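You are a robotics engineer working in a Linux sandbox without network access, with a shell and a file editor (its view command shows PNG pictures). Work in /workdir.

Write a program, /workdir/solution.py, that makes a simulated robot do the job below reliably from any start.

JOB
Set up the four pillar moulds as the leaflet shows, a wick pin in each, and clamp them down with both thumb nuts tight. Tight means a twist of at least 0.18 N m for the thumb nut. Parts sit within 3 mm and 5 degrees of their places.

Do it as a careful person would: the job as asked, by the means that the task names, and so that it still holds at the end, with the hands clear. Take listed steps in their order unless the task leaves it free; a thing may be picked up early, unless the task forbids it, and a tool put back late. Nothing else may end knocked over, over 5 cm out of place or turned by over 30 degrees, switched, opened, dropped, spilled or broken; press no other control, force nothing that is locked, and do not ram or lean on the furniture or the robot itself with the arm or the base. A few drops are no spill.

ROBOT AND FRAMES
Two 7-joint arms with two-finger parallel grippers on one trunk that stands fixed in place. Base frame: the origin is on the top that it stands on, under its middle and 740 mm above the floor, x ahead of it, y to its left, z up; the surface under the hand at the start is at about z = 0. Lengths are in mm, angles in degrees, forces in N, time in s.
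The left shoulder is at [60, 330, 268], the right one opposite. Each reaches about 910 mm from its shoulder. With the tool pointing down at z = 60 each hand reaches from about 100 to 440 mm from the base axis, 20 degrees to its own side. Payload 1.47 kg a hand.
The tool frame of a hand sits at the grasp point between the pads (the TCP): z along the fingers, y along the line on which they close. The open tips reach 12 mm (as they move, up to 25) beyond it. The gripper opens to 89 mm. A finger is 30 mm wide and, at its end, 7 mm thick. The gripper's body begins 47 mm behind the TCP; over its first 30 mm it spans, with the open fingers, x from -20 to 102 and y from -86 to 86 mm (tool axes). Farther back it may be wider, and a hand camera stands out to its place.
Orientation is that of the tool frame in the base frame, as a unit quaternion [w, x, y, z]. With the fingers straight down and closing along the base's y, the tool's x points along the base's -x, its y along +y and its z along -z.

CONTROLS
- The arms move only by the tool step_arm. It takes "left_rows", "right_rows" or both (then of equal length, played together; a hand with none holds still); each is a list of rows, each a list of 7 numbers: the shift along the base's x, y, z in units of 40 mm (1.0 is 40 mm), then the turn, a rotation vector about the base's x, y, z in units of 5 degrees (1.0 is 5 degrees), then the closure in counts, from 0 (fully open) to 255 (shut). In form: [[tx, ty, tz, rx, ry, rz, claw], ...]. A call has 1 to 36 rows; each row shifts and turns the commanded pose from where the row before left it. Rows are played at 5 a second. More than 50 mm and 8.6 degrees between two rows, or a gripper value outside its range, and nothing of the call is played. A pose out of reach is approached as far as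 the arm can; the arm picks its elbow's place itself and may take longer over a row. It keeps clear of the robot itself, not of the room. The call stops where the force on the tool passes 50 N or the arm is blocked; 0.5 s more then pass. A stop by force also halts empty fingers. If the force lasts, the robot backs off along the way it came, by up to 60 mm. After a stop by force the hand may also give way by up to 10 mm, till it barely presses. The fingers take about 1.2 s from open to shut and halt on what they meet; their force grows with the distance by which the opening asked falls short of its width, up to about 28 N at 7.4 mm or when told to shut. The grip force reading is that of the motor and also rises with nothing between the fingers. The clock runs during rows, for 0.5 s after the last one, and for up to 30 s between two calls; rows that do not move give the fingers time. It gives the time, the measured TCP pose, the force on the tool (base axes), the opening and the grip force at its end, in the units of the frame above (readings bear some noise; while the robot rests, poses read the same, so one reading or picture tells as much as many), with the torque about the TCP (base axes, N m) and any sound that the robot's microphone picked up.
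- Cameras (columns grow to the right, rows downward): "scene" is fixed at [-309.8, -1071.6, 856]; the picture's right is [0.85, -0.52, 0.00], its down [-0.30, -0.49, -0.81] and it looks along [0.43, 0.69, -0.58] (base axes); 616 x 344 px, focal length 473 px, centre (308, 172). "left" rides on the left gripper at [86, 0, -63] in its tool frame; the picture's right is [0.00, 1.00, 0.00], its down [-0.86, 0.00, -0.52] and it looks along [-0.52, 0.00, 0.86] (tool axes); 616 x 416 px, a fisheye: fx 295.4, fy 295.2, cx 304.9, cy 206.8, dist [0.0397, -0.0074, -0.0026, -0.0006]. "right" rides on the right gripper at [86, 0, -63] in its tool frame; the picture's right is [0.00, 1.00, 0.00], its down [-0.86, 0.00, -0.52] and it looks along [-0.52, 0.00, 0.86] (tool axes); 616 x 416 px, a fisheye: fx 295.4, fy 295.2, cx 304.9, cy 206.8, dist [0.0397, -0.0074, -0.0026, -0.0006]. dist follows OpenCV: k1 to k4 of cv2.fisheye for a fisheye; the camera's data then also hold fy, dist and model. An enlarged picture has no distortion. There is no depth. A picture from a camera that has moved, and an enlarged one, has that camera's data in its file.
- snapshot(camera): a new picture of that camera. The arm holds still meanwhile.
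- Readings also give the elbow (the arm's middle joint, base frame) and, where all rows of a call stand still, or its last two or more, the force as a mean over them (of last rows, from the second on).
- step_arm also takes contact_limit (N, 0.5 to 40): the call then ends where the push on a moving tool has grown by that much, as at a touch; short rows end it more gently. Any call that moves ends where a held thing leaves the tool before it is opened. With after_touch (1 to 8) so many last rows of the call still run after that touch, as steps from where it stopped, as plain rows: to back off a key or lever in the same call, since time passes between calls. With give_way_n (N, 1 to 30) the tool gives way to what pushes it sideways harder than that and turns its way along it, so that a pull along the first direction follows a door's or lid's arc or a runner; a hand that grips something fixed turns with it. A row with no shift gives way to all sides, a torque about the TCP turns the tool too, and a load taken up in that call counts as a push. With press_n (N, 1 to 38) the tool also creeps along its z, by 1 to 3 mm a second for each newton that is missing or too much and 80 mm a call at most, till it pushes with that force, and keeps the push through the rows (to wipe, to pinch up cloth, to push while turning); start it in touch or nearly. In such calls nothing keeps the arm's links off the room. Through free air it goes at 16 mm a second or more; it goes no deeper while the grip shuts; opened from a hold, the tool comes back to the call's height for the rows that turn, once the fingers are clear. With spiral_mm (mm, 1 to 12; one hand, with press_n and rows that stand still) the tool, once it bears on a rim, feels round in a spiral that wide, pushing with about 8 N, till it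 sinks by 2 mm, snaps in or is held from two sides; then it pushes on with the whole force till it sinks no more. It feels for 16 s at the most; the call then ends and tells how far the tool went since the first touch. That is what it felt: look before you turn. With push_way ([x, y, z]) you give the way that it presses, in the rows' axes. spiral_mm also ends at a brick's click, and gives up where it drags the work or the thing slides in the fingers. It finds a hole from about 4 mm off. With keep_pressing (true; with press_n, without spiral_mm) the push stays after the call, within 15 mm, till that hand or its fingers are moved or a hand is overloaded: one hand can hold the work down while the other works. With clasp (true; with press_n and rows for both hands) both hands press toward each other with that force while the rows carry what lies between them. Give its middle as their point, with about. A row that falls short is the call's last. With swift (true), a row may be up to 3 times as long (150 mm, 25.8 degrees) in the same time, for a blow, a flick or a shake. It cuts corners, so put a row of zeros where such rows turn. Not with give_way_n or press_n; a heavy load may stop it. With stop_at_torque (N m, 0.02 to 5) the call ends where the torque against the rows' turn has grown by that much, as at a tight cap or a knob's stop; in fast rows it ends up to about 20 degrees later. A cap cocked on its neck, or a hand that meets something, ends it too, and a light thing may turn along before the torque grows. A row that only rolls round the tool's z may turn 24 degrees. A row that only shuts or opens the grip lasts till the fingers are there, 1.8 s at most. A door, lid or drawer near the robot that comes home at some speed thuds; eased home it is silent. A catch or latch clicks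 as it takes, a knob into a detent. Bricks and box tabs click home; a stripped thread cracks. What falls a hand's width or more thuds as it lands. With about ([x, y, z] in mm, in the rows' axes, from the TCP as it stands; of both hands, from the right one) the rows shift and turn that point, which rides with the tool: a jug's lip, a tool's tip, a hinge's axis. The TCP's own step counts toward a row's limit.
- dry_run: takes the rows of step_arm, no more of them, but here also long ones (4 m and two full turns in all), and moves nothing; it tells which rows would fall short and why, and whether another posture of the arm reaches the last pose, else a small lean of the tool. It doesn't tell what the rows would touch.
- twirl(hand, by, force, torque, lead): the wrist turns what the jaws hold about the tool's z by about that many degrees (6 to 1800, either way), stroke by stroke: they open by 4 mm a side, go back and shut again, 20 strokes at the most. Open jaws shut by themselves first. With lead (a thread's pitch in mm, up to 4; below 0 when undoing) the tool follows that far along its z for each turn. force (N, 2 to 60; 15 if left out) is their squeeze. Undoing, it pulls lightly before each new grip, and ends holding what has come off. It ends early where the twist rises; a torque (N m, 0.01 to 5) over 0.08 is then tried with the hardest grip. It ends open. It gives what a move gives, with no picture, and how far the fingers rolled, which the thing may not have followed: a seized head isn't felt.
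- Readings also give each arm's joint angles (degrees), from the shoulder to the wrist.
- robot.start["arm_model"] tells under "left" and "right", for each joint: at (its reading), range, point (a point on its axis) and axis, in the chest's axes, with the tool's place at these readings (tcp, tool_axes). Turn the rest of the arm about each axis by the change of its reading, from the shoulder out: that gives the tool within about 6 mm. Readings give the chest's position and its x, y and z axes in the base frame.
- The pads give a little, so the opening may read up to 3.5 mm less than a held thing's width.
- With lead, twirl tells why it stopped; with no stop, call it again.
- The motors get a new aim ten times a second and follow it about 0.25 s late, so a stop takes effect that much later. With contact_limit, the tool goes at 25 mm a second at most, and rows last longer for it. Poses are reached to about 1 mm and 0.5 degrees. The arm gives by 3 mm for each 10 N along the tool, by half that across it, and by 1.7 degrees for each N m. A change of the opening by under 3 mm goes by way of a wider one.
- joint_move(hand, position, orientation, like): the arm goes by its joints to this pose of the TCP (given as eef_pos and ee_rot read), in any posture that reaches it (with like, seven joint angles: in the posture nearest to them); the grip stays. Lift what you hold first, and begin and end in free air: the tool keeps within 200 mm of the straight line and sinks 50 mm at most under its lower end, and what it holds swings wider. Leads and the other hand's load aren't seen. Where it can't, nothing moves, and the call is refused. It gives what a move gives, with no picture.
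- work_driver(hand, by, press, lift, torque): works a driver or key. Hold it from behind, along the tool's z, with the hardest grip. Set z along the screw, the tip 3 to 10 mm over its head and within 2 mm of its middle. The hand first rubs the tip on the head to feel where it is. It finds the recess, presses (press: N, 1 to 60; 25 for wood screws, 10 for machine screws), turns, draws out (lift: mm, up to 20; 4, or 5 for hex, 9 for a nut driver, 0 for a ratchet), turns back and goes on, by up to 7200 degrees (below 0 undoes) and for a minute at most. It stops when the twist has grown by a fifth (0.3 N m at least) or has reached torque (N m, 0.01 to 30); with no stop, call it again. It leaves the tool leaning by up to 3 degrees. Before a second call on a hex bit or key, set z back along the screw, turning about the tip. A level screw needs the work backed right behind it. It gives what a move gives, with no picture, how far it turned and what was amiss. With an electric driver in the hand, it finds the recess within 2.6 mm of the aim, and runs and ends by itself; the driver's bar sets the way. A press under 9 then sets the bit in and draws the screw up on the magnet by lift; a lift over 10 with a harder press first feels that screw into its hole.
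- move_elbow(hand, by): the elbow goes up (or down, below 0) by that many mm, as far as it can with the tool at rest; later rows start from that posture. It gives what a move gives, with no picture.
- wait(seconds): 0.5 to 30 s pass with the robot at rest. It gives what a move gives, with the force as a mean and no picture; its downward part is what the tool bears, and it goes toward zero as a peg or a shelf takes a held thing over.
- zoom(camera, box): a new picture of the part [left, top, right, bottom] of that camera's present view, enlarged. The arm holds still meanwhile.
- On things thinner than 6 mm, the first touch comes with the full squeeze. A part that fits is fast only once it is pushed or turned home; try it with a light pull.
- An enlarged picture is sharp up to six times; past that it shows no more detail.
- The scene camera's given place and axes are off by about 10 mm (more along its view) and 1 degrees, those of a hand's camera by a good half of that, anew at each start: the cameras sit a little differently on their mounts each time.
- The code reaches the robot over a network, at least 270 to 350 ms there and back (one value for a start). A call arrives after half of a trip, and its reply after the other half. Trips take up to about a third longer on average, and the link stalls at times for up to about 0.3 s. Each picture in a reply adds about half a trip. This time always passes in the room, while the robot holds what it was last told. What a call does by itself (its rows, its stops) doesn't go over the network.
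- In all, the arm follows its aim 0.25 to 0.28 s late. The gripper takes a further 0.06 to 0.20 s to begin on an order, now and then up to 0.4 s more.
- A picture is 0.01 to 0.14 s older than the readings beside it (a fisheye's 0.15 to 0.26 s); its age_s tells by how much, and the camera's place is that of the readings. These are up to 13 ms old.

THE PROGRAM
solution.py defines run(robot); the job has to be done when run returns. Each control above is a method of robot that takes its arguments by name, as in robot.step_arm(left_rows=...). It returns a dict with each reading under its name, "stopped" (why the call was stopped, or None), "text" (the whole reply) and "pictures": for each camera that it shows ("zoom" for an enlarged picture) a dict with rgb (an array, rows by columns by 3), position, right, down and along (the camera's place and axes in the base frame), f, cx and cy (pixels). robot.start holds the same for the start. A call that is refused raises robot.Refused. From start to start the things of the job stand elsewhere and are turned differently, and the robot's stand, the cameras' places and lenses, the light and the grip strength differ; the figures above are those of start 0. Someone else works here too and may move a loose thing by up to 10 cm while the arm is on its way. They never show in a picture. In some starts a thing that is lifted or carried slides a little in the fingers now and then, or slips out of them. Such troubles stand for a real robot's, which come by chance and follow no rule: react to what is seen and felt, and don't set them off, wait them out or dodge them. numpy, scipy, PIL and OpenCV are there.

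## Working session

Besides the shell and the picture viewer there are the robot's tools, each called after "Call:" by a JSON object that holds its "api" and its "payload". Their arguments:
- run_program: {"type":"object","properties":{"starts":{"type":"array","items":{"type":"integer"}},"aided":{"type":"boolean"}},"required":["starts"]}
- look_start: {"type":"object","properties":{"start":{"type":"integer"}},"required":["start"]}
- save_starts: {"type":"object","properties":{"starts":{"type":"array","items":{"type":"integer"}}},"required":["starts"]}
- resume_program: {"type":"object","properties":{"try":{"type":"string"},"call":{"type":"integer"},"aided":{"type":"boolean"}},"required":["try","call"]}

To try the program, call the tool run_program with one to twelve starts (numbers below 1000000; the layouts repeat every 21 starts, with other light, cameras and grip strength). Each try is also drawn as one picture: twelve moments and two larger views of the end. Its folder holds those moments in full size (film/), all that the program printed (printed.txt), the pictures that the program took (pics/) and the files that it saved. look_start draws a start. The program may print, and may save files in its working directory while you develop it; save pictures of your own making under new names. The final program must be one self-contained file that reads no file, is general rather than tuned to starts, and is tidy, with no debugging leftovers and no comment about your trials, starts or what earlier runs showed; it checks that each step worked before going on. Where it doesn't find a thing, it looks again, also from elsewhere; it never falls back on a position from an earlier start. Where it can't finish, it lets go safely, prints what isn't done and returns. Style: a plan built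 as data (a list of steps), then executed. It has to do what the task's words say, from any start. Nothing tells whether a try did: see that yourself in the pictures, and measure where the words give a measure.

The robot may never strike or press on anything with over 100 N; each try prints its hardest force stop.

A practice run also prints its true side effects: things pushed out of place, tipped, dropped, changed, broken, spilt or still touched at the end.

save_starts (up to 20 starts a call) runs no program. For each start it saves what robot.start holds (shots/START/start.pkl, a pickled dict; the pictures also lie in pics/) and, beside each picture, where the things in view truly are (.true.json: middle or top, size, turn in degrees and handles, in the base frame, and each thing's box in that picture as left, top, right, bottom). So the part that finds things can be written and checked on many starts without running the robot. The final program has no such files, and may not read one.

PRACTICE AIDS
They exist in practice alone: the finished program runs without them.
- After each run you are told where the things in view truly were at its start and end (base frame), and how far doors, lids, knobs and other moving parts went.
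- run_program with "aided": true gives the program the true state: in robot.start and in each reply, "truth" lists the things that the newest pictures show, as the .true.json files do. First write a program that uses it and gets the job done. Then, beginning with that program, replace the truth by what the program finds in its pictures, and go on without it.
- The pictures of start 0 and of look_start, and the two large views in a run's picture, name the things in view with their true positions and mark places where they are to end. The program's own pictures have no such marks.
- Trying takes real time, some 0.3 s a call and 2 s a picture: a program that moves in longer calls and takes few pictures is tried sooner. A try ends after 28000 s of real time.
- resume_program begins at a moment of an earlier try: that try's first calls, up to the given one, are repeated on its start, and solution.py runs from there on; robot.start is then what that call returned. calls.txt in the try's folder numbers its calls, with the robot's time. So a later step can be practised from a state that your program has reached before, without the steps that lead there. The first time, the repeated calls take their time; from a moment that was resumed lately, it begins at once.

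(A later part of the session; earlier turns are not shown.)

View /tmp/scenes0.png

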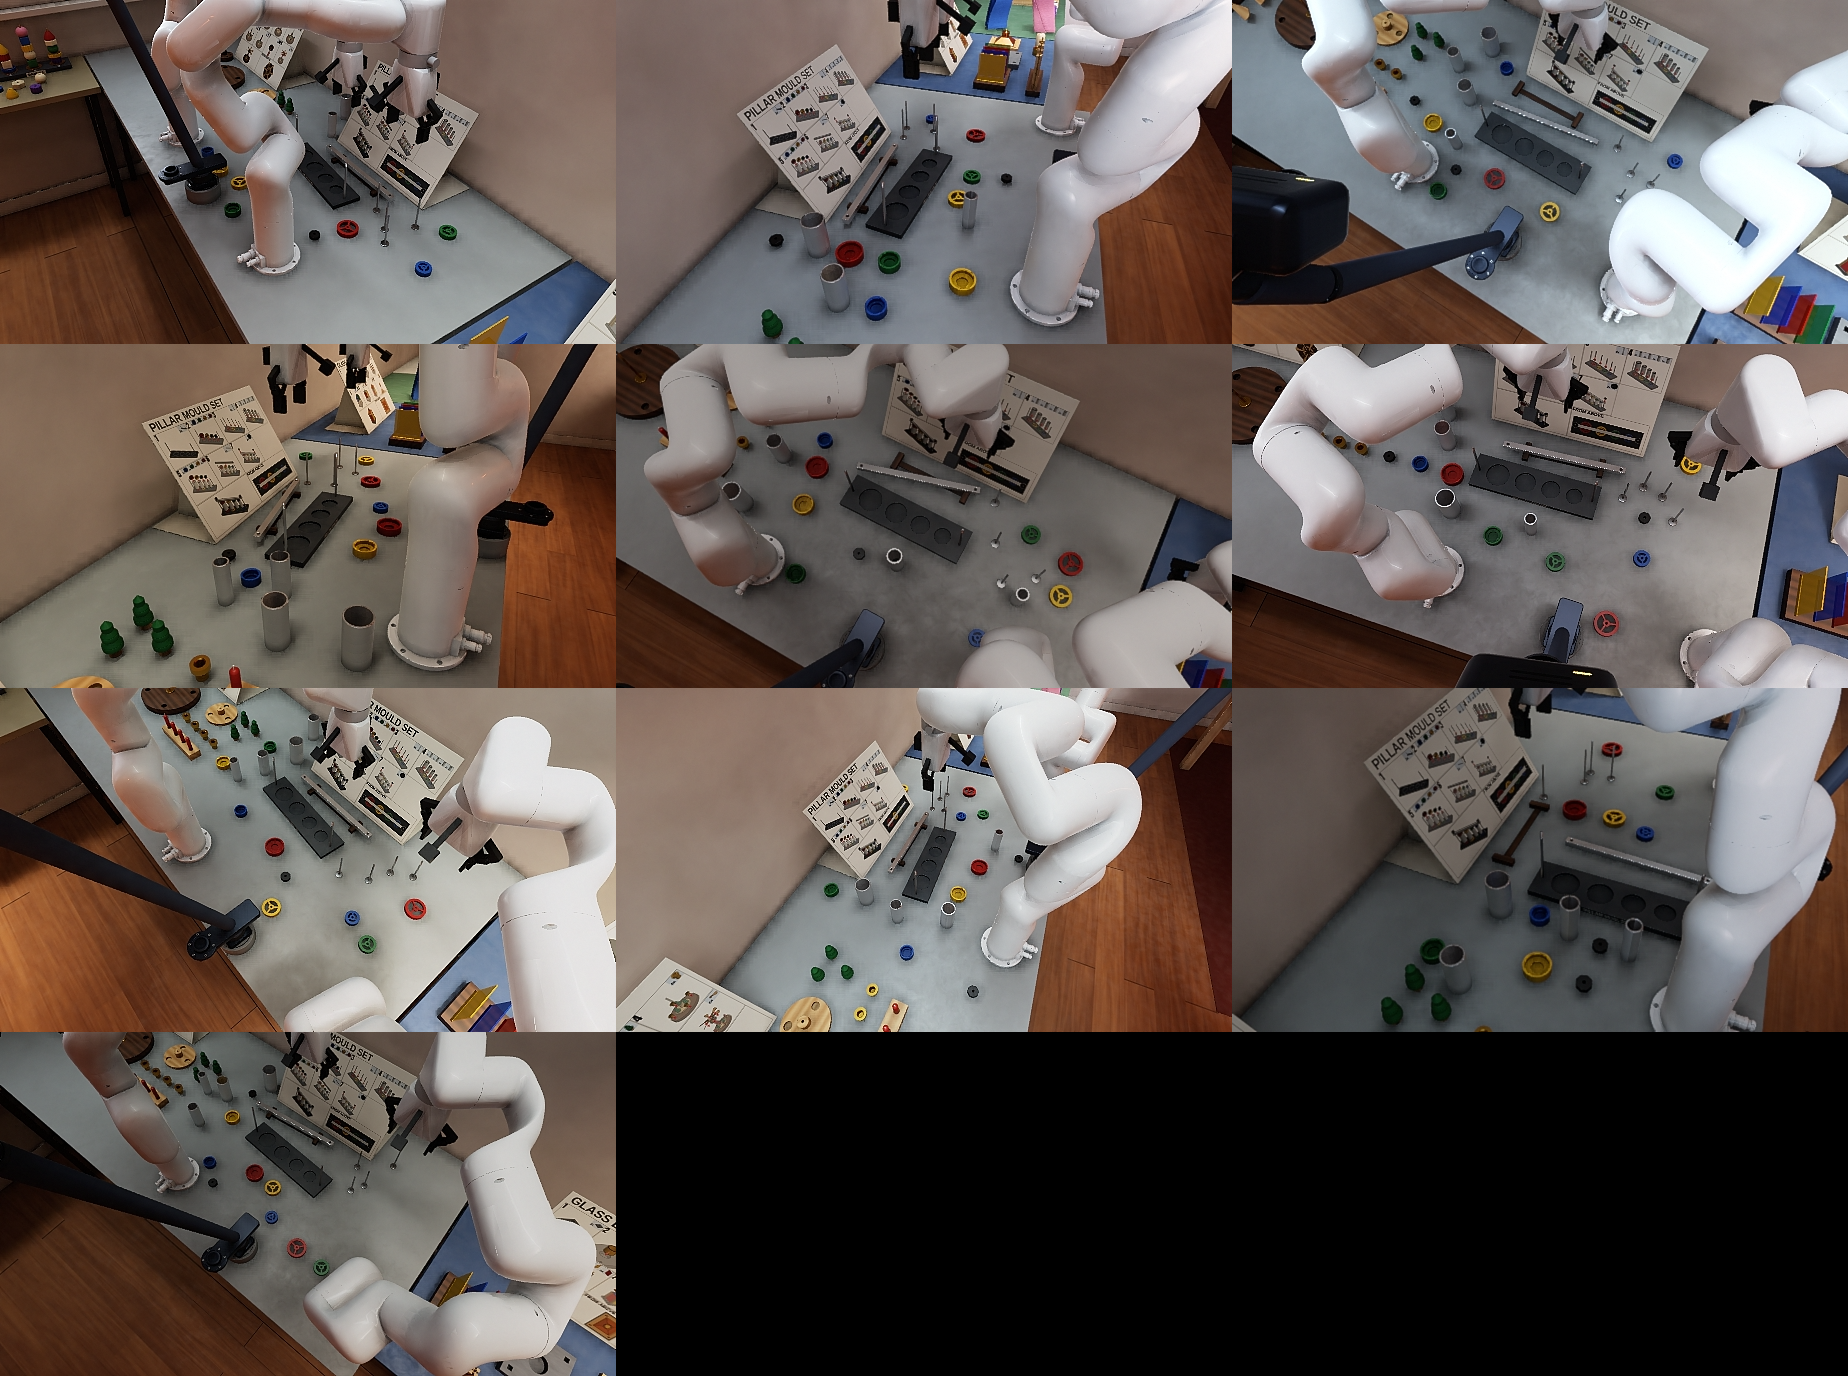

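View /tmp/scenes1.png

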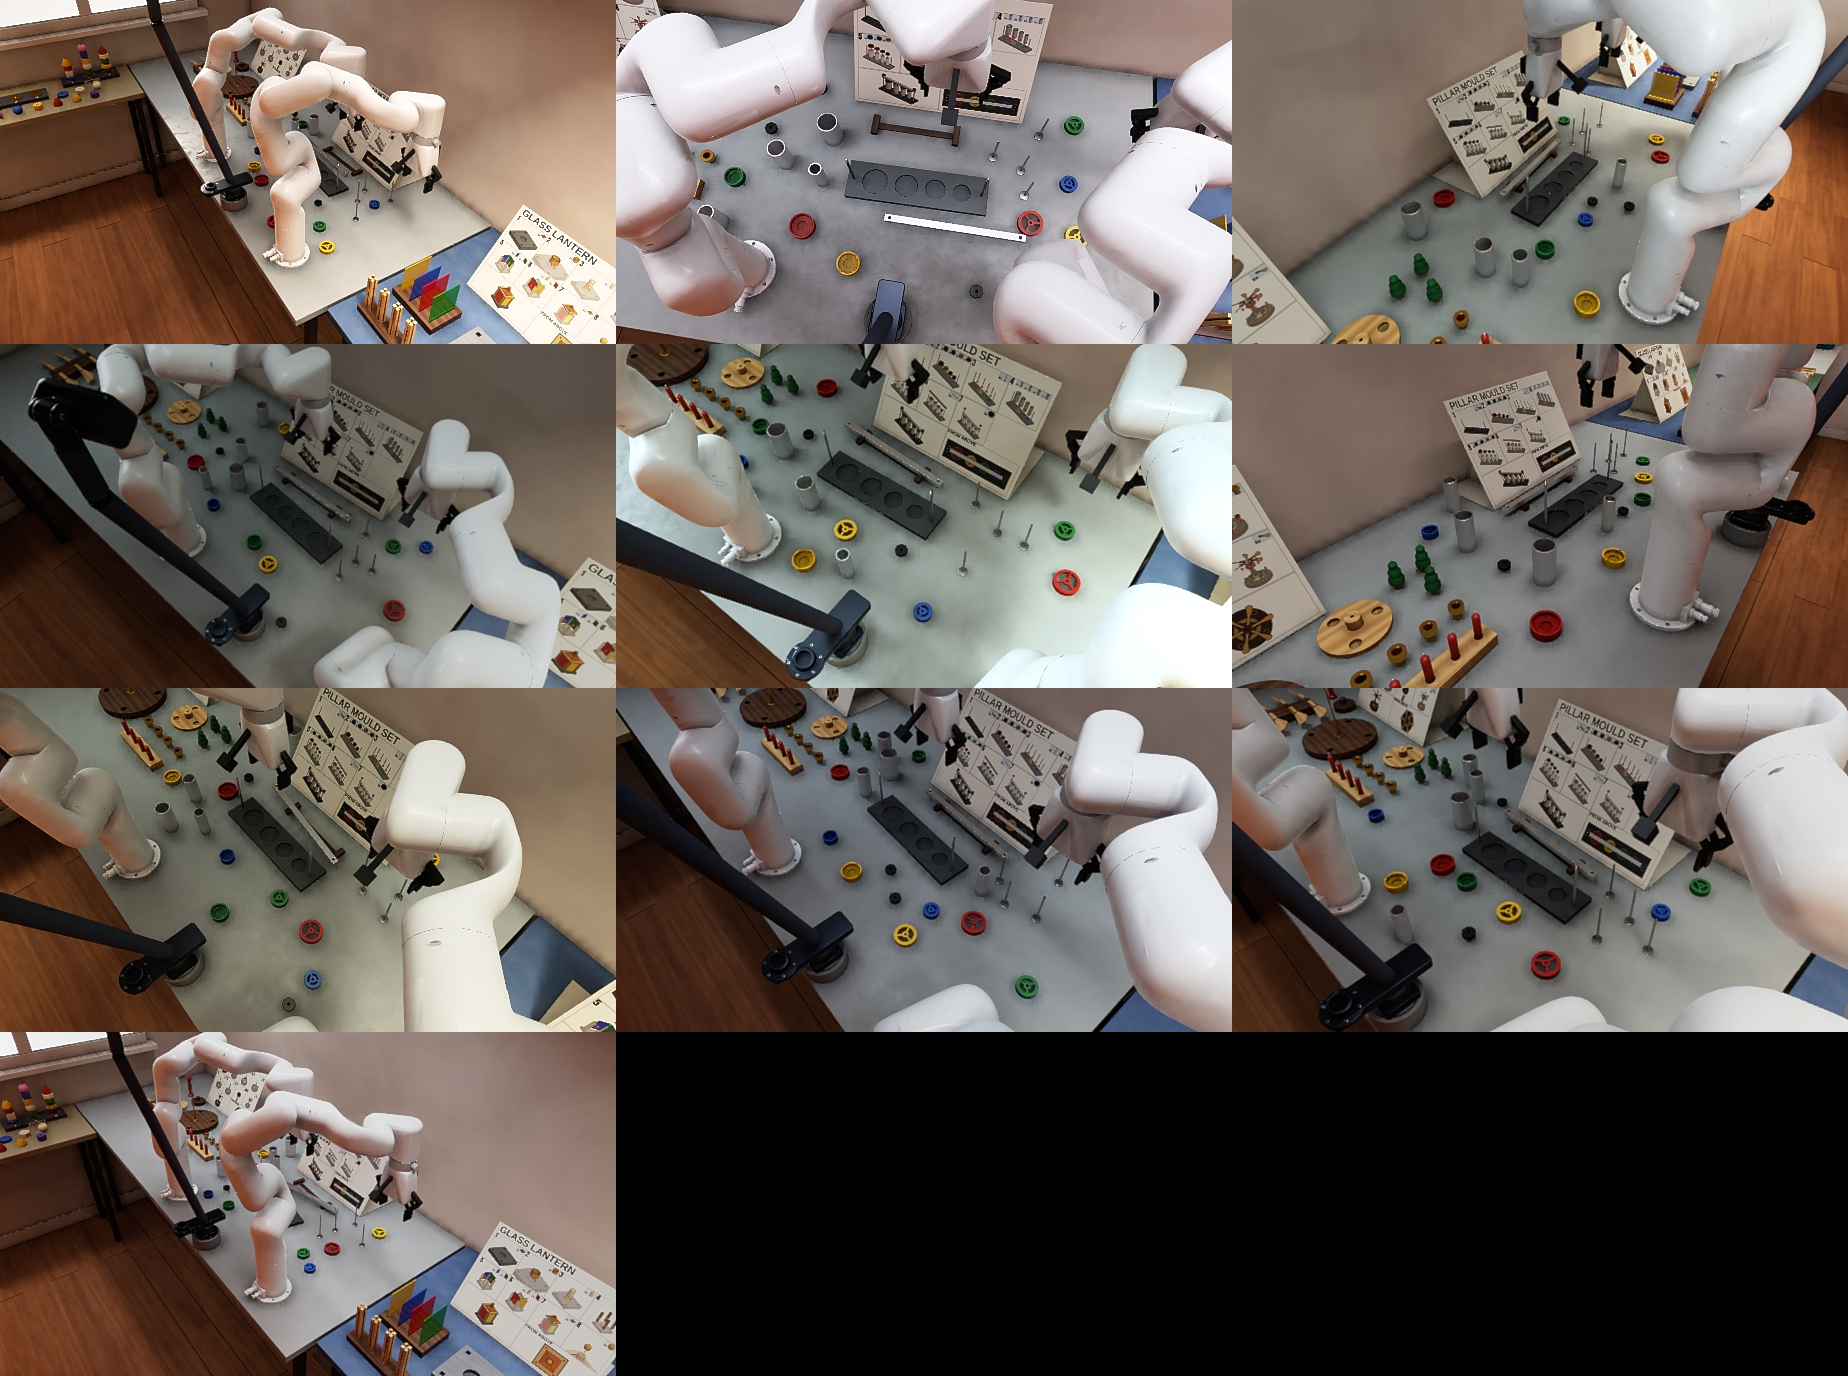

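Call:
{"api": "save_starts", "payload": {"starts": [20,21,22]}}

```text
shots/20: start.pkl, pics/000_scene.true.json, pics/000_right.true.json, pics/000_left.true.json
shots/21: start.pkl, pics/000_scene.true.json, pics/000_right.true.json, pics/000_left.true.json
shots/22: start.pkl, pics/000_scene.true.json, pics/000_right.true.json, pics/000_left.true.json
```

```bash
cd /workdir; cat > solution.py <<'E'
import numpy as np
from PIL import Image
def run(robot):
    print(robot.start.keys())
    print(robot.start.get('truth'))
    r=robot.zoom(camera='scene',box=[110,40,290,220])
    print(r.keys(), {k:v for k,v in r['pictures']['zoom'].items() if k!='rgb'}, r['pictures']['zoom']['rgb'].shape)
    print(r['text'])
    r=robot.zoom(camera='left',box=[150,210,430,416])
    print({k:v for k,v in r['pictures']['zoom'].items() if k!='rgb'}, r['pictures']['zoom']['rgb'].shape)
    r=robot.step_arm(left_rows=[[-0.5,0,0,0,-1,0,0]]*5)
    print(r['text'], r['pictures'].keys())
    r=robot.snapshot(camera='left')
    print(r['text'], r['pictures'].keys())
E
```

```text
(no output)
```

Call:
{"api": "run_program", "payload": {"starts": [1], "aided": true}}

```text
start 1: the program ran to its end; ended at 3 s after 4 calls; force stops 0; side effects: none; picture: runs/004_start1/film.png
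truly, at the start (base frame, mm): mould base plate middle [394.0, 106.0, 70.0], turned -96.0 degrees; red mould foot middle [454.0, 351.0, 10.0], turned 176.0 degrees; wick pin middle [389.0, -92.0, 50.0], turned -90.0 degrees; widest mould tube middle [526.0, 352.0, 45.0], turned -85.0 degrees; red centring cap middle [292.0, -189.0, 7.0], turned -53.0 degrees; yellow mould foot middle [213.0, 351.0, 10.0], turned -87.0 degrees; wick pin middle [424.0, -184.0, 50.0], turned -59.0 degrees; wide mould tube middle [426.0, 457.0, 45.0], turned -36.0 degrees; yellow centring cap middle [276.0, 113.0, 7.0], turned -71.0 degrees; green mould foot middle [366.0, 348.0, 10.0], turned -36.0 degrees; wick pin middle [503.0, -122.0, 50.0], turned -119.0 degrees; slim mould tube middle [70.0, 227.0, 45.0], turned 177.0 degrees; green centring cap middle [262.0, 16.0, 7.0], turned -146.0 degrees; blue mould foot middle [351.0, 453.0, 10.0], turned -27.0 degrees; wick pin middle [511.0, -178.0, 50.0], turned -61.0 degrees; slimmest mould tube middle [236.0, 184.0, 45.0], turned 78.0 degrees
truly, at the end (base frame, mm): mould base plate middle [394.0, 106.0, 70.0], turned -96.0 degrees; red mould foot middle [454.0, 351.0, 10.0], turned 176.0 degrees; wick pin middle [389.0, -92.0, 50.0], turned -90.0 degrees; widest mould tube middle [526.0, 352.0, 45.0], turned -85.0 degrees; red centring cap middle [292.0, -189.0, 7.0], turned -53.0 degrees; yellow mould foot middle [213.0, 351.0, 10.0], turned -87.0 degrees; wick pin middle [424.0, -184.0, 50.0], turned -59.0 degrees; wide mould tube middle [426.0, 457.0, 45.0], turned -36.0 degrees; yellow centring cap middle [276.0, 113.0, 7.0], turned -71.0 degrees; green mould foot middle [366.0, 348.0, 10.0], turned -36.0 degrees; wick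 pin middle [503.0, -122.0, 50.0], turned -119.0 degrees; green centring cap middle [262.0, 16.0, 7.0], turned -146.0 degrees; blue mould foot middle [351.0, 453.0, 10.0], turned -27.0 degrees; wick pin middle [511.0, -178.0, 50.0], turned -61.0 degrees; slimmest mould tube middle [236.0, 184.0, 45.0], turned 78.0 degrees; blue centring cap middle [448.0, -246.0, 7.0], turned -35.0 degrees
: [52.0, 52.0, 14.0], 'yaw': -71.0, 'tilt': 0, 'foot_top_z': [0.0, 14.0]}, {'name': 'green mould foot', 'centre': [366.0, 348.0, 10.0], 'size': [46.0, 46.0, 20.0], 'yaw': -36.0, 'tilt': 0, 'foot_top_z': [0.0, 20.0]}, {'name': 'wick pin', 'centre': [503.0, -122.0, 50.0], 'size': [22.0, 22.0, 100.0], 'yaw': -119.0, 'tilt': 0, 'foot_top_z': [0.0, 100.0]}, {'name': 'slim mould tube', 'centre': [70.0, 227.0, 45.0], 'size': [36.0, 36.0, 90.0], 'yaw': 177.0, 'tilt': 0, 'foot_top_z': [0.0, 90.0]}, {'name': 'green centring cap', 'centre': [262.0, 16.0, 7.0], 'size': [46.0, 46.0, 14.0], 'yaw': -146.0, 'tilt': 0, 'foot_top_z': [0.0, 14.0]}, {'name': 'blue mould foot', 'centre': [351.0, 453.0, 10.0], 'size': [40.0, 40.0, 20.0], 'yaw': -27.0, 'tilt': 0, 'foot_top_z': [0.0, 20.0]}, {'name': 'wick pin', 'centre': [511.0, -178.0, 50.0], 'size': [22.0, 22.0, 100.0], 'yaw': -61.0, 'tilt': 0, 'foot_top_z': [0.0, 100.0]}, {'name': 'slimmest mould tube', 'centre': [236.0, 184.0, 45.0], 'size': [30.0, 30.0, 90.0], 'yaw': 78.0, 'tilt': 0, 'foot_top_z': [0.0, 90.0]}]
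dict_keys(['stopped', 'text', '1.91 times; it has an f, cx and cy of its own', 'truth', 'pictures']) {'position': array([139.2, 827.6, 645.6]), 'right': array([-0.9571, -0.2898,  0.    ]), 'down': array([-0.1795,  0.5926, -0.7853]), 'along': array([ 0.2276, -0.7515, -0.6192]), 'f': 733.5, 'cx': 514.4, 'cy': 252.3, 'age_s': 0.116} (344, 616, 3)
1.91 times; it has an f, cx and cy of its own
{'position': array([291.2, 101.2, 400.3]), 'right': array([ 1.0e-04,  1.0e+00, -1.1e-03]), 'down': array([8.561e-01, 5.000e-04, 5.167e-01]), 'along': array([ 0.5167, -0.001 , -0.8561]), 'f': 501.4, 'cx': 346.8, 'cy': 70.7, 'age_s': 0.231} (616, 616, 3)
time: 2.7
left_eef_pos: [278.2, 101.7, 336.8]
left_ee_rot: [0.219, 0.002, 0.976, -0.001]
left_ft_force: [-0.3, -0.2, 0.5]
left_torque: [0.01, 0.02, 0.03]
left_grip_width: 88.8
left_finger_force: 0.0
left_joint angles: [45.6, -46.3, 10.8, 142.8, -13.4, 68.1, -122.6]
left_elbow: [-69.6, 448.0, 508.8]
right_eef_pos: [418.2, -198.3, 291.9]
right_ee_rot: [0.0, 0.0, 1.0, 0.0]
right_ft_force: [-0.4, 0.6, 0.1]
right_torque: [-0.02, -0.03, 0.0]
right_grip_width: 89.1
right_finger_force: 0.1
right_joint angles: [80.2, -31.1, -48.2, 124.3, -23.2, 78.5, -138.8]
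right_elbow: [78.5, -456.7, 537.0]
left joints allow a turn about the tool's z of: [110.0, -340.0]
chest position: [-0.0, -0.1, 268.1]
chest axes: [[1.0, 0.0, 0.0], [0.0, 1.0, 0.0], [0.0, 0.0, 1.0]] dict_keys([])
taken dict_keys(['left'])
```

```bash
cd /workdir; ls -R runs/004_start1; cat runs/004_start1/calls.txt; cat runs/004_start1/pics/001*.json
```

```text
runs/004_start1:
calls.txt
film
film.png
pics
printed.txt
solution.py

runs/004_start1/film:
00_0s.png
01_0s.png
02_0s.png
03_0s.png
04_0s.png
05_0s.png
06_3s.png
07_3s.png
08_3s.png
09_3s.png
10_3s.png
11_3s.png

runs/004_start1/pics:
000_left.json
000_left.png
000_right.json
000_right.png
000_scene.json
000_scene.png
001_zoom.json
001_zoom.png
002_zoom.json
002_zoom.png
004_left.json
004_left.png
1 0.2 s zoom
2 0.7 s zoom
3 2.7 s step_arm
4 3.0 s snapshot
{"position": [139.2, 827.6, 645.6], "right": [-0.9571, -0.2898, 0.0], "down": [-0.1795, 0.5926, -0.7853], "along": [0.2276, -0.7515, -0.6192], "f": 733.5, "cx": 514.4, "cy": 252.3, "age_s": 0.116}
```

View /workdir/runs/004_start1/film.png

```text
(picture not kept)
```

```bash
cd /workdir; mkdir -p dev; cat > dev/mini.py <<'E'
import numpy as np, cv2
from scipy.spatial.transform import Rotation as Rot
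def R_of(q): return Rot.from_quat([q[1],q[2],q[3],q[0]]).as_matrix()
def q_of(R):
    q=Rot.from_matrix(R).as_quat(); return [float(q[3]),float(q[0]),float(q[1]),float(q[2])]
DOWN=np.diag([-1.,1,-1])
def Rz(a): return Rot.from_euler('z',a,degrees=True).as_matrix()
def Ry(a): return Rot.from_euler('y',a,degrees=True).as_matrix()
def project(p,X):
    d=np.asarray(X,float)-p['position']; v=np.stack([d@p['right'],d@p['down'],d@p['along']],-1)
    if p.get('model')=='fisheye':
        r=np.hypot(v[...,0],v[...,1]); t=np.arctan2(r,v[...,2]); k=p['dist']
        td=t*(1+k[0]*t**2+k[1]*t**4+k[2]*t**6+k[3]*t**8); s=td/np.maximum(r,1e-9)
        return np.stack([p['cx']+p['f']*v[...,0]*s,p['cy']+p['fy']*v[...,1]*s],-1)
    return np.stack([p['cx']+p['f']*v[...,0]/v[...,2],p['cy']+p['f']*v[...,1]/v[...,2]],-1)
class M:
    def __init__(s,robot):
        s.r=robot; s.last=robot.start; s.claw={'left':0,'right':0}
        if 'left_eef_pos' not in s.last: s.last=robot.wait(seconds=0.5)
    def pos(s,h): return np.array(s.last[h+'_eef_pos'])
    def R(s,h): return R_of(s.last[h+'_ee_rot'])
    def go(s,h,p,R=None,claw=None,step=40,**kw):
        if claw is not None: s.claw[h]=claw
        d=np.array(p,float)-s.pos(h); rv=np.zeros(3) if R is None else Rot.from_matrix(R@s.R(h).T).as_rotvec(degrees=True)
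        n=int(max(1,np.ceil(np.linalg.norm(d)/step),np.ceil(np.linalg.norm(rv)/8)))
        rows=[[*(d/n/40),*(rv/n/5),s.claw[h]]]*n
        for i in range(0,n,36):
            s.last=s.r.step_arm(**{h+'_rows':rows[i:i+36]},**kw)
            if s.last['stopped']: print('STOP',s.last['stopped']); break
        return s.last
    def zoom_at(s,h,X,half):
        p=s.r.snapshot(camera=h)['pictures'][h]
        u=project(p,X)
        return s.r.zoom(camera=h,box=[int(u[0]-half),int(u[1]-half),int(u[0]+half),int(u[1]+half)])['pictures']['zoom']
E
cat dev/mini.py > solution.py; cat >> solution.py <<'E'
def run(robot):
    m=M(robot)
    m.go('right',[400,-350,300])
    m.go('left',[440,100,300],Ry(-15)@DOWN)
    print(m.last['text'])
    robot.snapshot(camera='left')
    robot.zoom(camera='left',box=[130,40,470,380])
    for b in ([130,60,300,230],[300,60,470,230],[130,180,300,350],[300,180,470,350]):
        robot.zoom(camera='left',box=b)
E
```

```text
(no output)
```

Call:
{"api": "run_program", "payload": {"starts": [1]}}

```text
start 1: the program ran to its end; ended at 6 s after 8 calls; force stops 0; side effects: none; picture: runs/005_start1/film.png
truly, at the start (base frame, mm): mould base plate middle [394.0, 106.0, 70.0], turned -96.0 degrees; red mould foot middle [454.0, 351.0, 10.0], turned 176.0 degrees; wick pin middle [389.0, -92.0, 50.0], turned -90.0 degrees; widest mould tube middle [526.0, 352.0, 45.0], turned -85.0 degrees; red centring cap middle [292.0, -189.0, 7.0], turned -53.0 degrees; yellow mould foot middle [213.0, 351.0, 10.0], turned -87.0 degrees; wick pin middle [424.0, -184.0, 50.0], turned -59.0 degrees; wide mould tube middle [426.0, 457.0, 45.0], turned -36.0 degrees; yellow centring cap middle [276.0, 113.0, 7.0], turned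 -71.0 degrees; green mould foot middle [366.0, 348.0, 10.0], turned -36.0 degrees; wick pin middle [503.0, -122.0, 50.0], turned -119.0 degrees; slim mould tube middle [70.0, 227.0, 45.0], turned 177.0 degrees; green centring cap middle [262.0, 16.0, 7.0], turned -146.0 degrees; blue mould foot middle [351.0, 453.0, 10.0], turned -27.0 degrees; wick pin middle [511.0, -178.0, 50.0], turned -61.0 degrees; slimmest mould tube middle [236.0, 184.0, 45.0], turned 78.0 degrees
truly, at the end (base frame, mm): mould base plate middle [394.0, 106.0, 70.0], turned -96.0 degrees; red mould foot middle [454.0, 351.0, 10.0], turned 176.0 degrees; wick pin middle [389.0, -92.0, 50.0], turned -90.0 degrees; widest mould tube middle [526.0, 352.0, 45.0], turned -85.0 degrees; red centring cap middle [292.0, -189.0, 7.0], turned -53.0 degrees; yellow mould foot middle [213.0, 351.0, 10.0], turned -87.0 degrees; wick pin middle [424.0, -184.0, 50.0], turned -59.0 degrees; wide mould tube middle [426.0, 457.0, 45.0], turned -36.0 degrees; yellow centring cap middle [276.0, 113.0, 7.0], turned -71.0 degrees; green mould foot middle [366.0, 348.0, 10.0], turned -36.0 degrees; wick pin middle [503.0, -122.0, 50.0], turned -119.0 degrees; green centring cap middle [262.0, 16.0, 7.0], turned -146.0 degrees; blue mould foot middle [351.0, 453.0, 10.0], turned -27.0 degrees; wick pin middle [511.0, -178.0, 50.0], turned -61.0 degrees; slimmest mould tube middle [236.0, 184.0, 45.0], turned 78.0 degrees; blue centring cap middle [448.0, -246.0, 7.0], turned -35.0 degrees
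time: 2.9
left_eef_pos: [441.3, 99.1, 301.7]
left_ee_rot: [0.129, -0.002, 0.992, -0.001]
left_ft_force: [-0.7, -0.1, 0.4]
left_torque: [0.01, 0.04, -0.02]
left_grip_width: 88.8
left_finger_force: 0.1
left_joint angles: [41.3, -16.1, -5.7, 125.0, -11.8, 59.3, -139.2]
left_elbow: [39.8, 354.5, 563.1]
right_eef_pos: [399.2, -349.7, 301.2]
right_ee_rot: [0.0, -0.001, 1.0, 0.0]
right_ft_force: [0.1, 0.7, -0.5]
right_torque: [-0.05, -0.01, 0.03]
right_grip_width: 89.1
right_finger_force: 0.0
right_joint angles: [65.6, -48.2, -47.6, 128.3, -33.5, 88.9, -149.9]
right_elbow: [13.9, -524.0, 489.8]
left joints allow a turn about the tool's z of: [40.0, -360.0]
chest position: [-0.0, -0.1, 268.1]
chest axes: [[1.0, 0.0, 0.0], [0.0, 1.0, 0.0], [0.0, 0.0, 1.0]]
```

```bash
cd /workdir; cat > dev/tile.py <<'E'
import sys
from PIL import Image, ImageDraw
def tile(files,out,cols=3,rot=0,scale=1.0):
    ims=[Image.open(f).convert('RGB').rotate(rot) for f in files]
    if scale!=1: ims=[i.resize((int(i.width*scale),int(i.height*scale)),Image.LANCZOS) for i in ims]
    w=max(i.width for i in ims); h=max(i.height for i in ims)
    cols=min(cols,len(ims))
    W=Image.new('RGB',(w*cols,h*((len(ims)+cols-1)//cols)))
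    for k,i in enumerate(ims):
        ImageDraw.Draw(i).text((3,3),files[k].split('/')[-1],fill=(255,255,0))
        W.paste(i,((k%cols)*w,(k//cols)*h))
    W.save(out)
if __name__=='__main__':
    tile(sys.argv[5:],sys.argv[1],int(sys.argv[2]),int(sys.argv[3]),float(sys.argv[4]))
E
python3 dev/tile.py /tmp/t.png 3 180 1 runs/005_start1/pics/00[3-8]*.png
```

```text
(no output)
```

View /tmp/t.png

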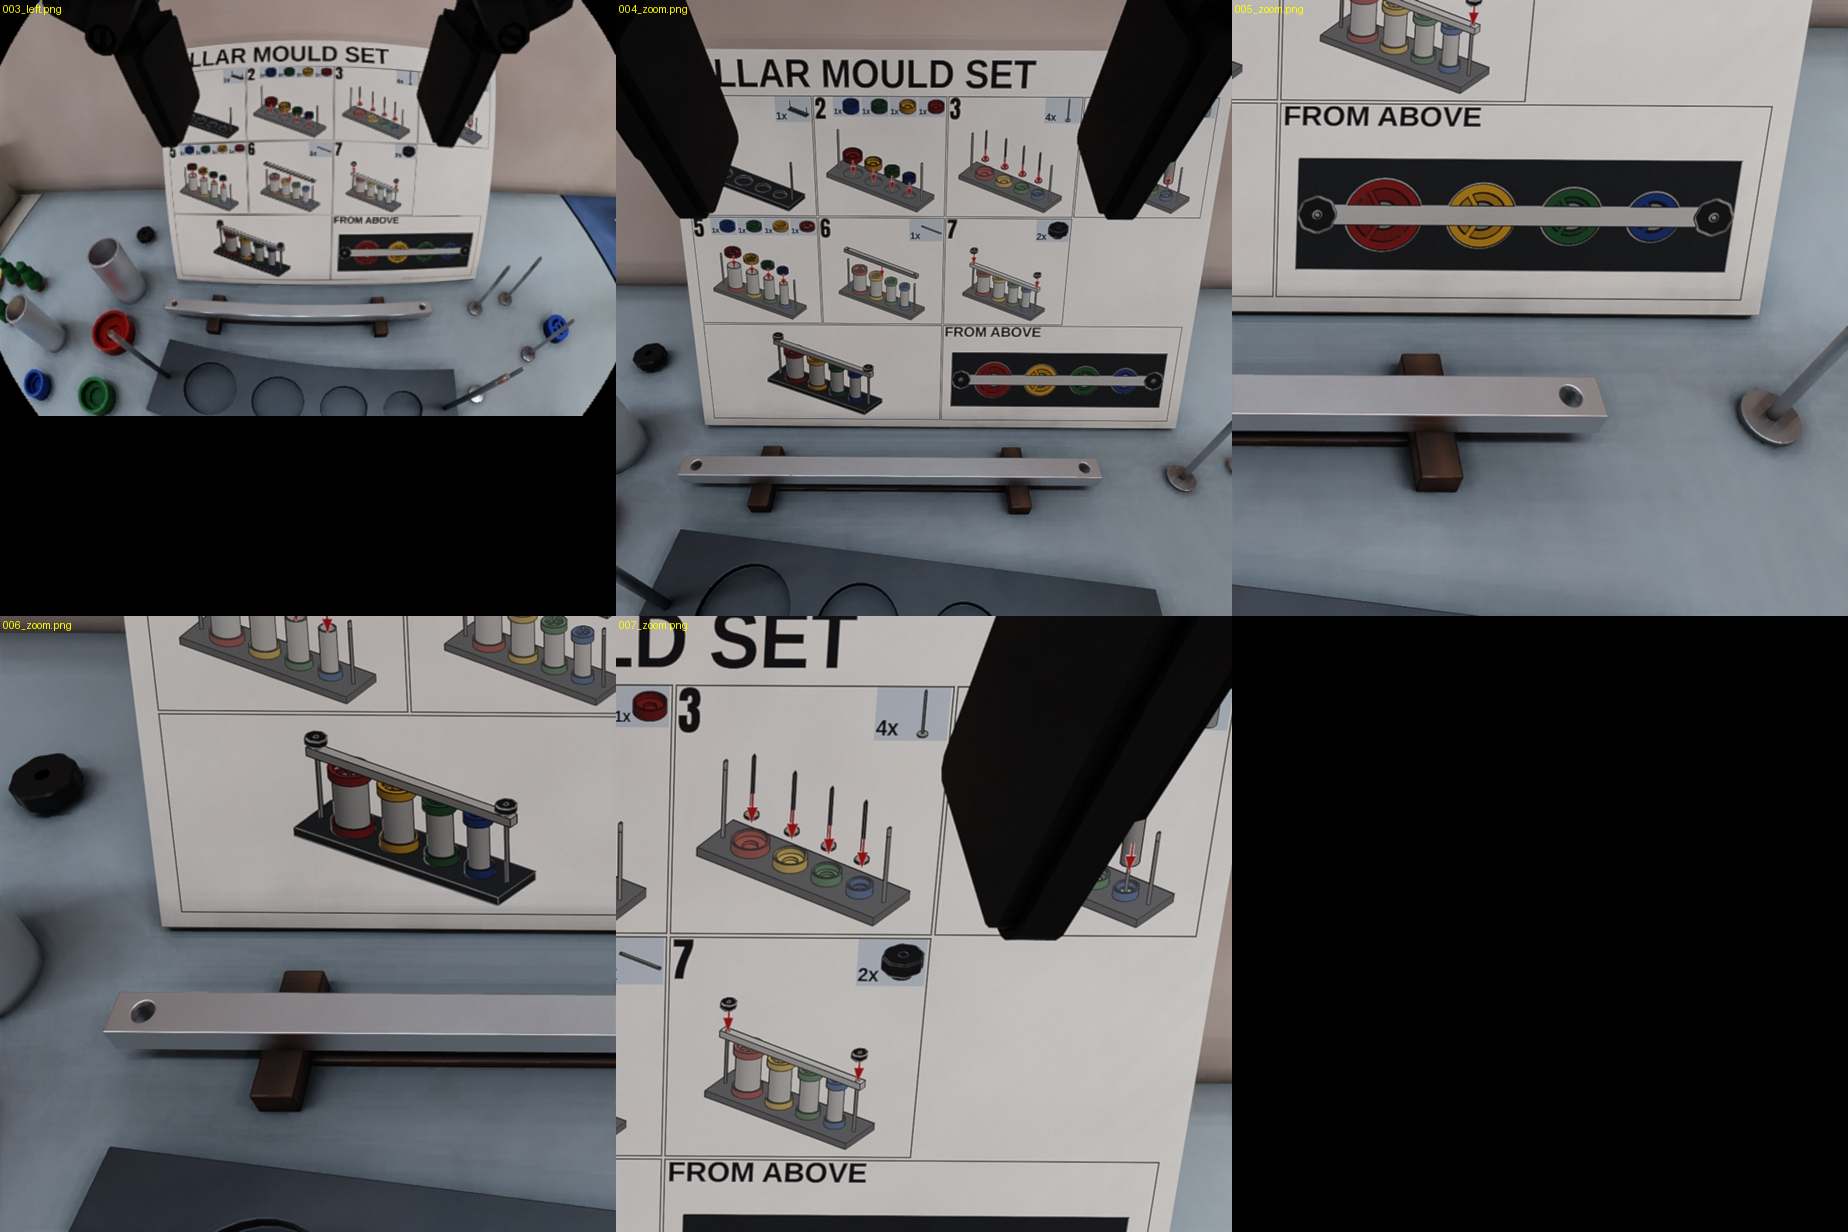

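```bash
cd /workdir; cat dev/mini.py > solution.py; cat >> solution.py <<'E'
import pickle,time
def run(robot):
    m=M(robot); out=[]
    def look(h,X,half,tilt,dist,yaw=0):
        # camera axis tilted by tilt from the vertical
        R=Rz(yaw)@Ry(31.1-tilt)@DOWN
        along=R@np.array([-0.5168,0,0.8561]); cam=np.array(X)-along*dist
        p=cam-R@np.array([86,0,-63.])
        cur=m.pos(h); m.go(h,[cur[0],cur[1],max(cur[2],p[2],200)]); m.go(h,[p[0],p[1],max(cur[2],p[2],200)],R); m.go(h,p,R)
        z=robot.zoom(camera=h,box=[305-half,207-half,305+half,207+half])['pictures']['zoom']
        out.append((X,z,m.last['text']))
    m.go('right',[400,-350,300])
    look('left',[454,351,10],50,0,270)
    look('left',[454,351,10],50,35,270,-20)
    look('left',[351,453,10],50,0,270)
    look('left',[351,453,10],50,35,270)
    look('left',[526,352,60],50,0,270)
    look('left',[276,113,10],50,0,270)
    look('left',[276,113,10],50,31,270,-30)
    look('left',[409,255,110],50,50,230,20)
    look('left',[394,106,10],140,0,380)
    look('left',[394,106,10],140,31,380)
    look('left',[389,-92,50],70,45,260,-45)
    look('left',[590,400,10],50,31,280,0)
    pickle.dump(out,open('looks.pkl','wb'))
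E
```

```text
(no output)
```

Call:
{"api": "run_program", "payload": {"starts": [1]}}

```text
start 1: the program ran to its end; ended at 63 s after 49 calls; force stops 0; side effects: none; picture: runs/006_start1/film.png
truly, at the start (base frame, mm): mould base plate middle [394.0, 106.0, 70.0], turned -96.0 degrees; red mould foot middle [454.0, 351.0, 10.0], turned 176.0 degrees; wick pin middle [389.0, -92.0, 50.0], turned -90.0 degrees; widest mould tube middle [526.0, 352.0, 45.0], turned -85.0 degrees; red centring cap middle [292.0, -189.0, 7.0], turned -53.0 degrees; yellow mould foot middle [213.0, 351.0, 10.0], turned -87.0 degrees; wick pin middle [424.0, -184.0, 50.0], turned -59.0 degrees; wide mould tube middle [426.0, 457.0, 45.0], turned -36.0 degrees; yellow centring cap middle [276.0, 113.0, 7.0], turned -71.0 degrees; green mould foot middle [366.0, 348.0, 10.0], turned -36.0 degrees; wick pin middle [503.0, -122.0, 50.0], turned -119.0 degrees; slim mould tube middle [70.0, 227.0, 45.0], turned 177.0 degrees; green centring cap middle [262.0, 16.0, 7.0], turned -146.0 degrees; blue mould foot middle [351.0, 453.0, 10.0], turned -27.0 degrees; wick pin middle [511.0, -178.0, 50.0], turned -61.0 degrees; slimmest mould tube middle [236.0, 184.0, 45.0], turned 78.0 degrees
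truly, at the end (base frame, mm): mould base plate middle [394.0, 106.0, 70.0], turned -96.0 degrees; red mould foot middle [454.0, 351.0, 10.0], turned 176.0 degrees; wick pin middle [389.0, -92.0, 50.0], turned -90.0 degrees; widest mould tube middle [526.0, 352.0, 45.0], turned -85.0 degrees; red centring cap middle [292.0, -189.0, 7.0], turned -53.0 degrees; yellow mould foot middle [213.0, 351.0, 10.0], turned -87.0 degrees; wick pin middle [424.0, -184.0, 50.0], turned -59.0 degrees; wide mould tube middle [426.0, 457.0, 45.0], turned -36.0 degrees; yellow centring cap middle [276.0, 113.0, 7.0], turned -71.0 degrees; green mould foot middle [366.0, 348.0, 10.0], turned -36.0 degrees; wick pin middle [503.0, -122.0, 50.0], turned -119.0 degrees; slim mould tube middle [70.0, 227.0, 45.0], turned 177.0 degrees; green centring cap middle [262.0, 16.0, 7.0], turned -146.0 degrees; blue mould foot middle [351.0, 453.0, 10.0], turned -27.0 degrees; wick pin middle [511.0, -178.0, 50.0], turned -61.0 degrees; slimmest mould tube middle [236.0, 184.0, 45.0], turned 78.0 degrees
```

```bash
cd /workdir; ls runs/006*; python3 dev/tile.py /tmp/t.png 3 180 1 $(ls runs/006_start1/pics/*zoom.png | head -6);  python3 dev/tile.py /tmp/t2.png 3 180 1 $(ls runs/006_start1/pics/*zoom.png | tail -6)
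```

```text
calls.txt
film
film.png
looks.pkl
pics
printed.txt
solution.py
```

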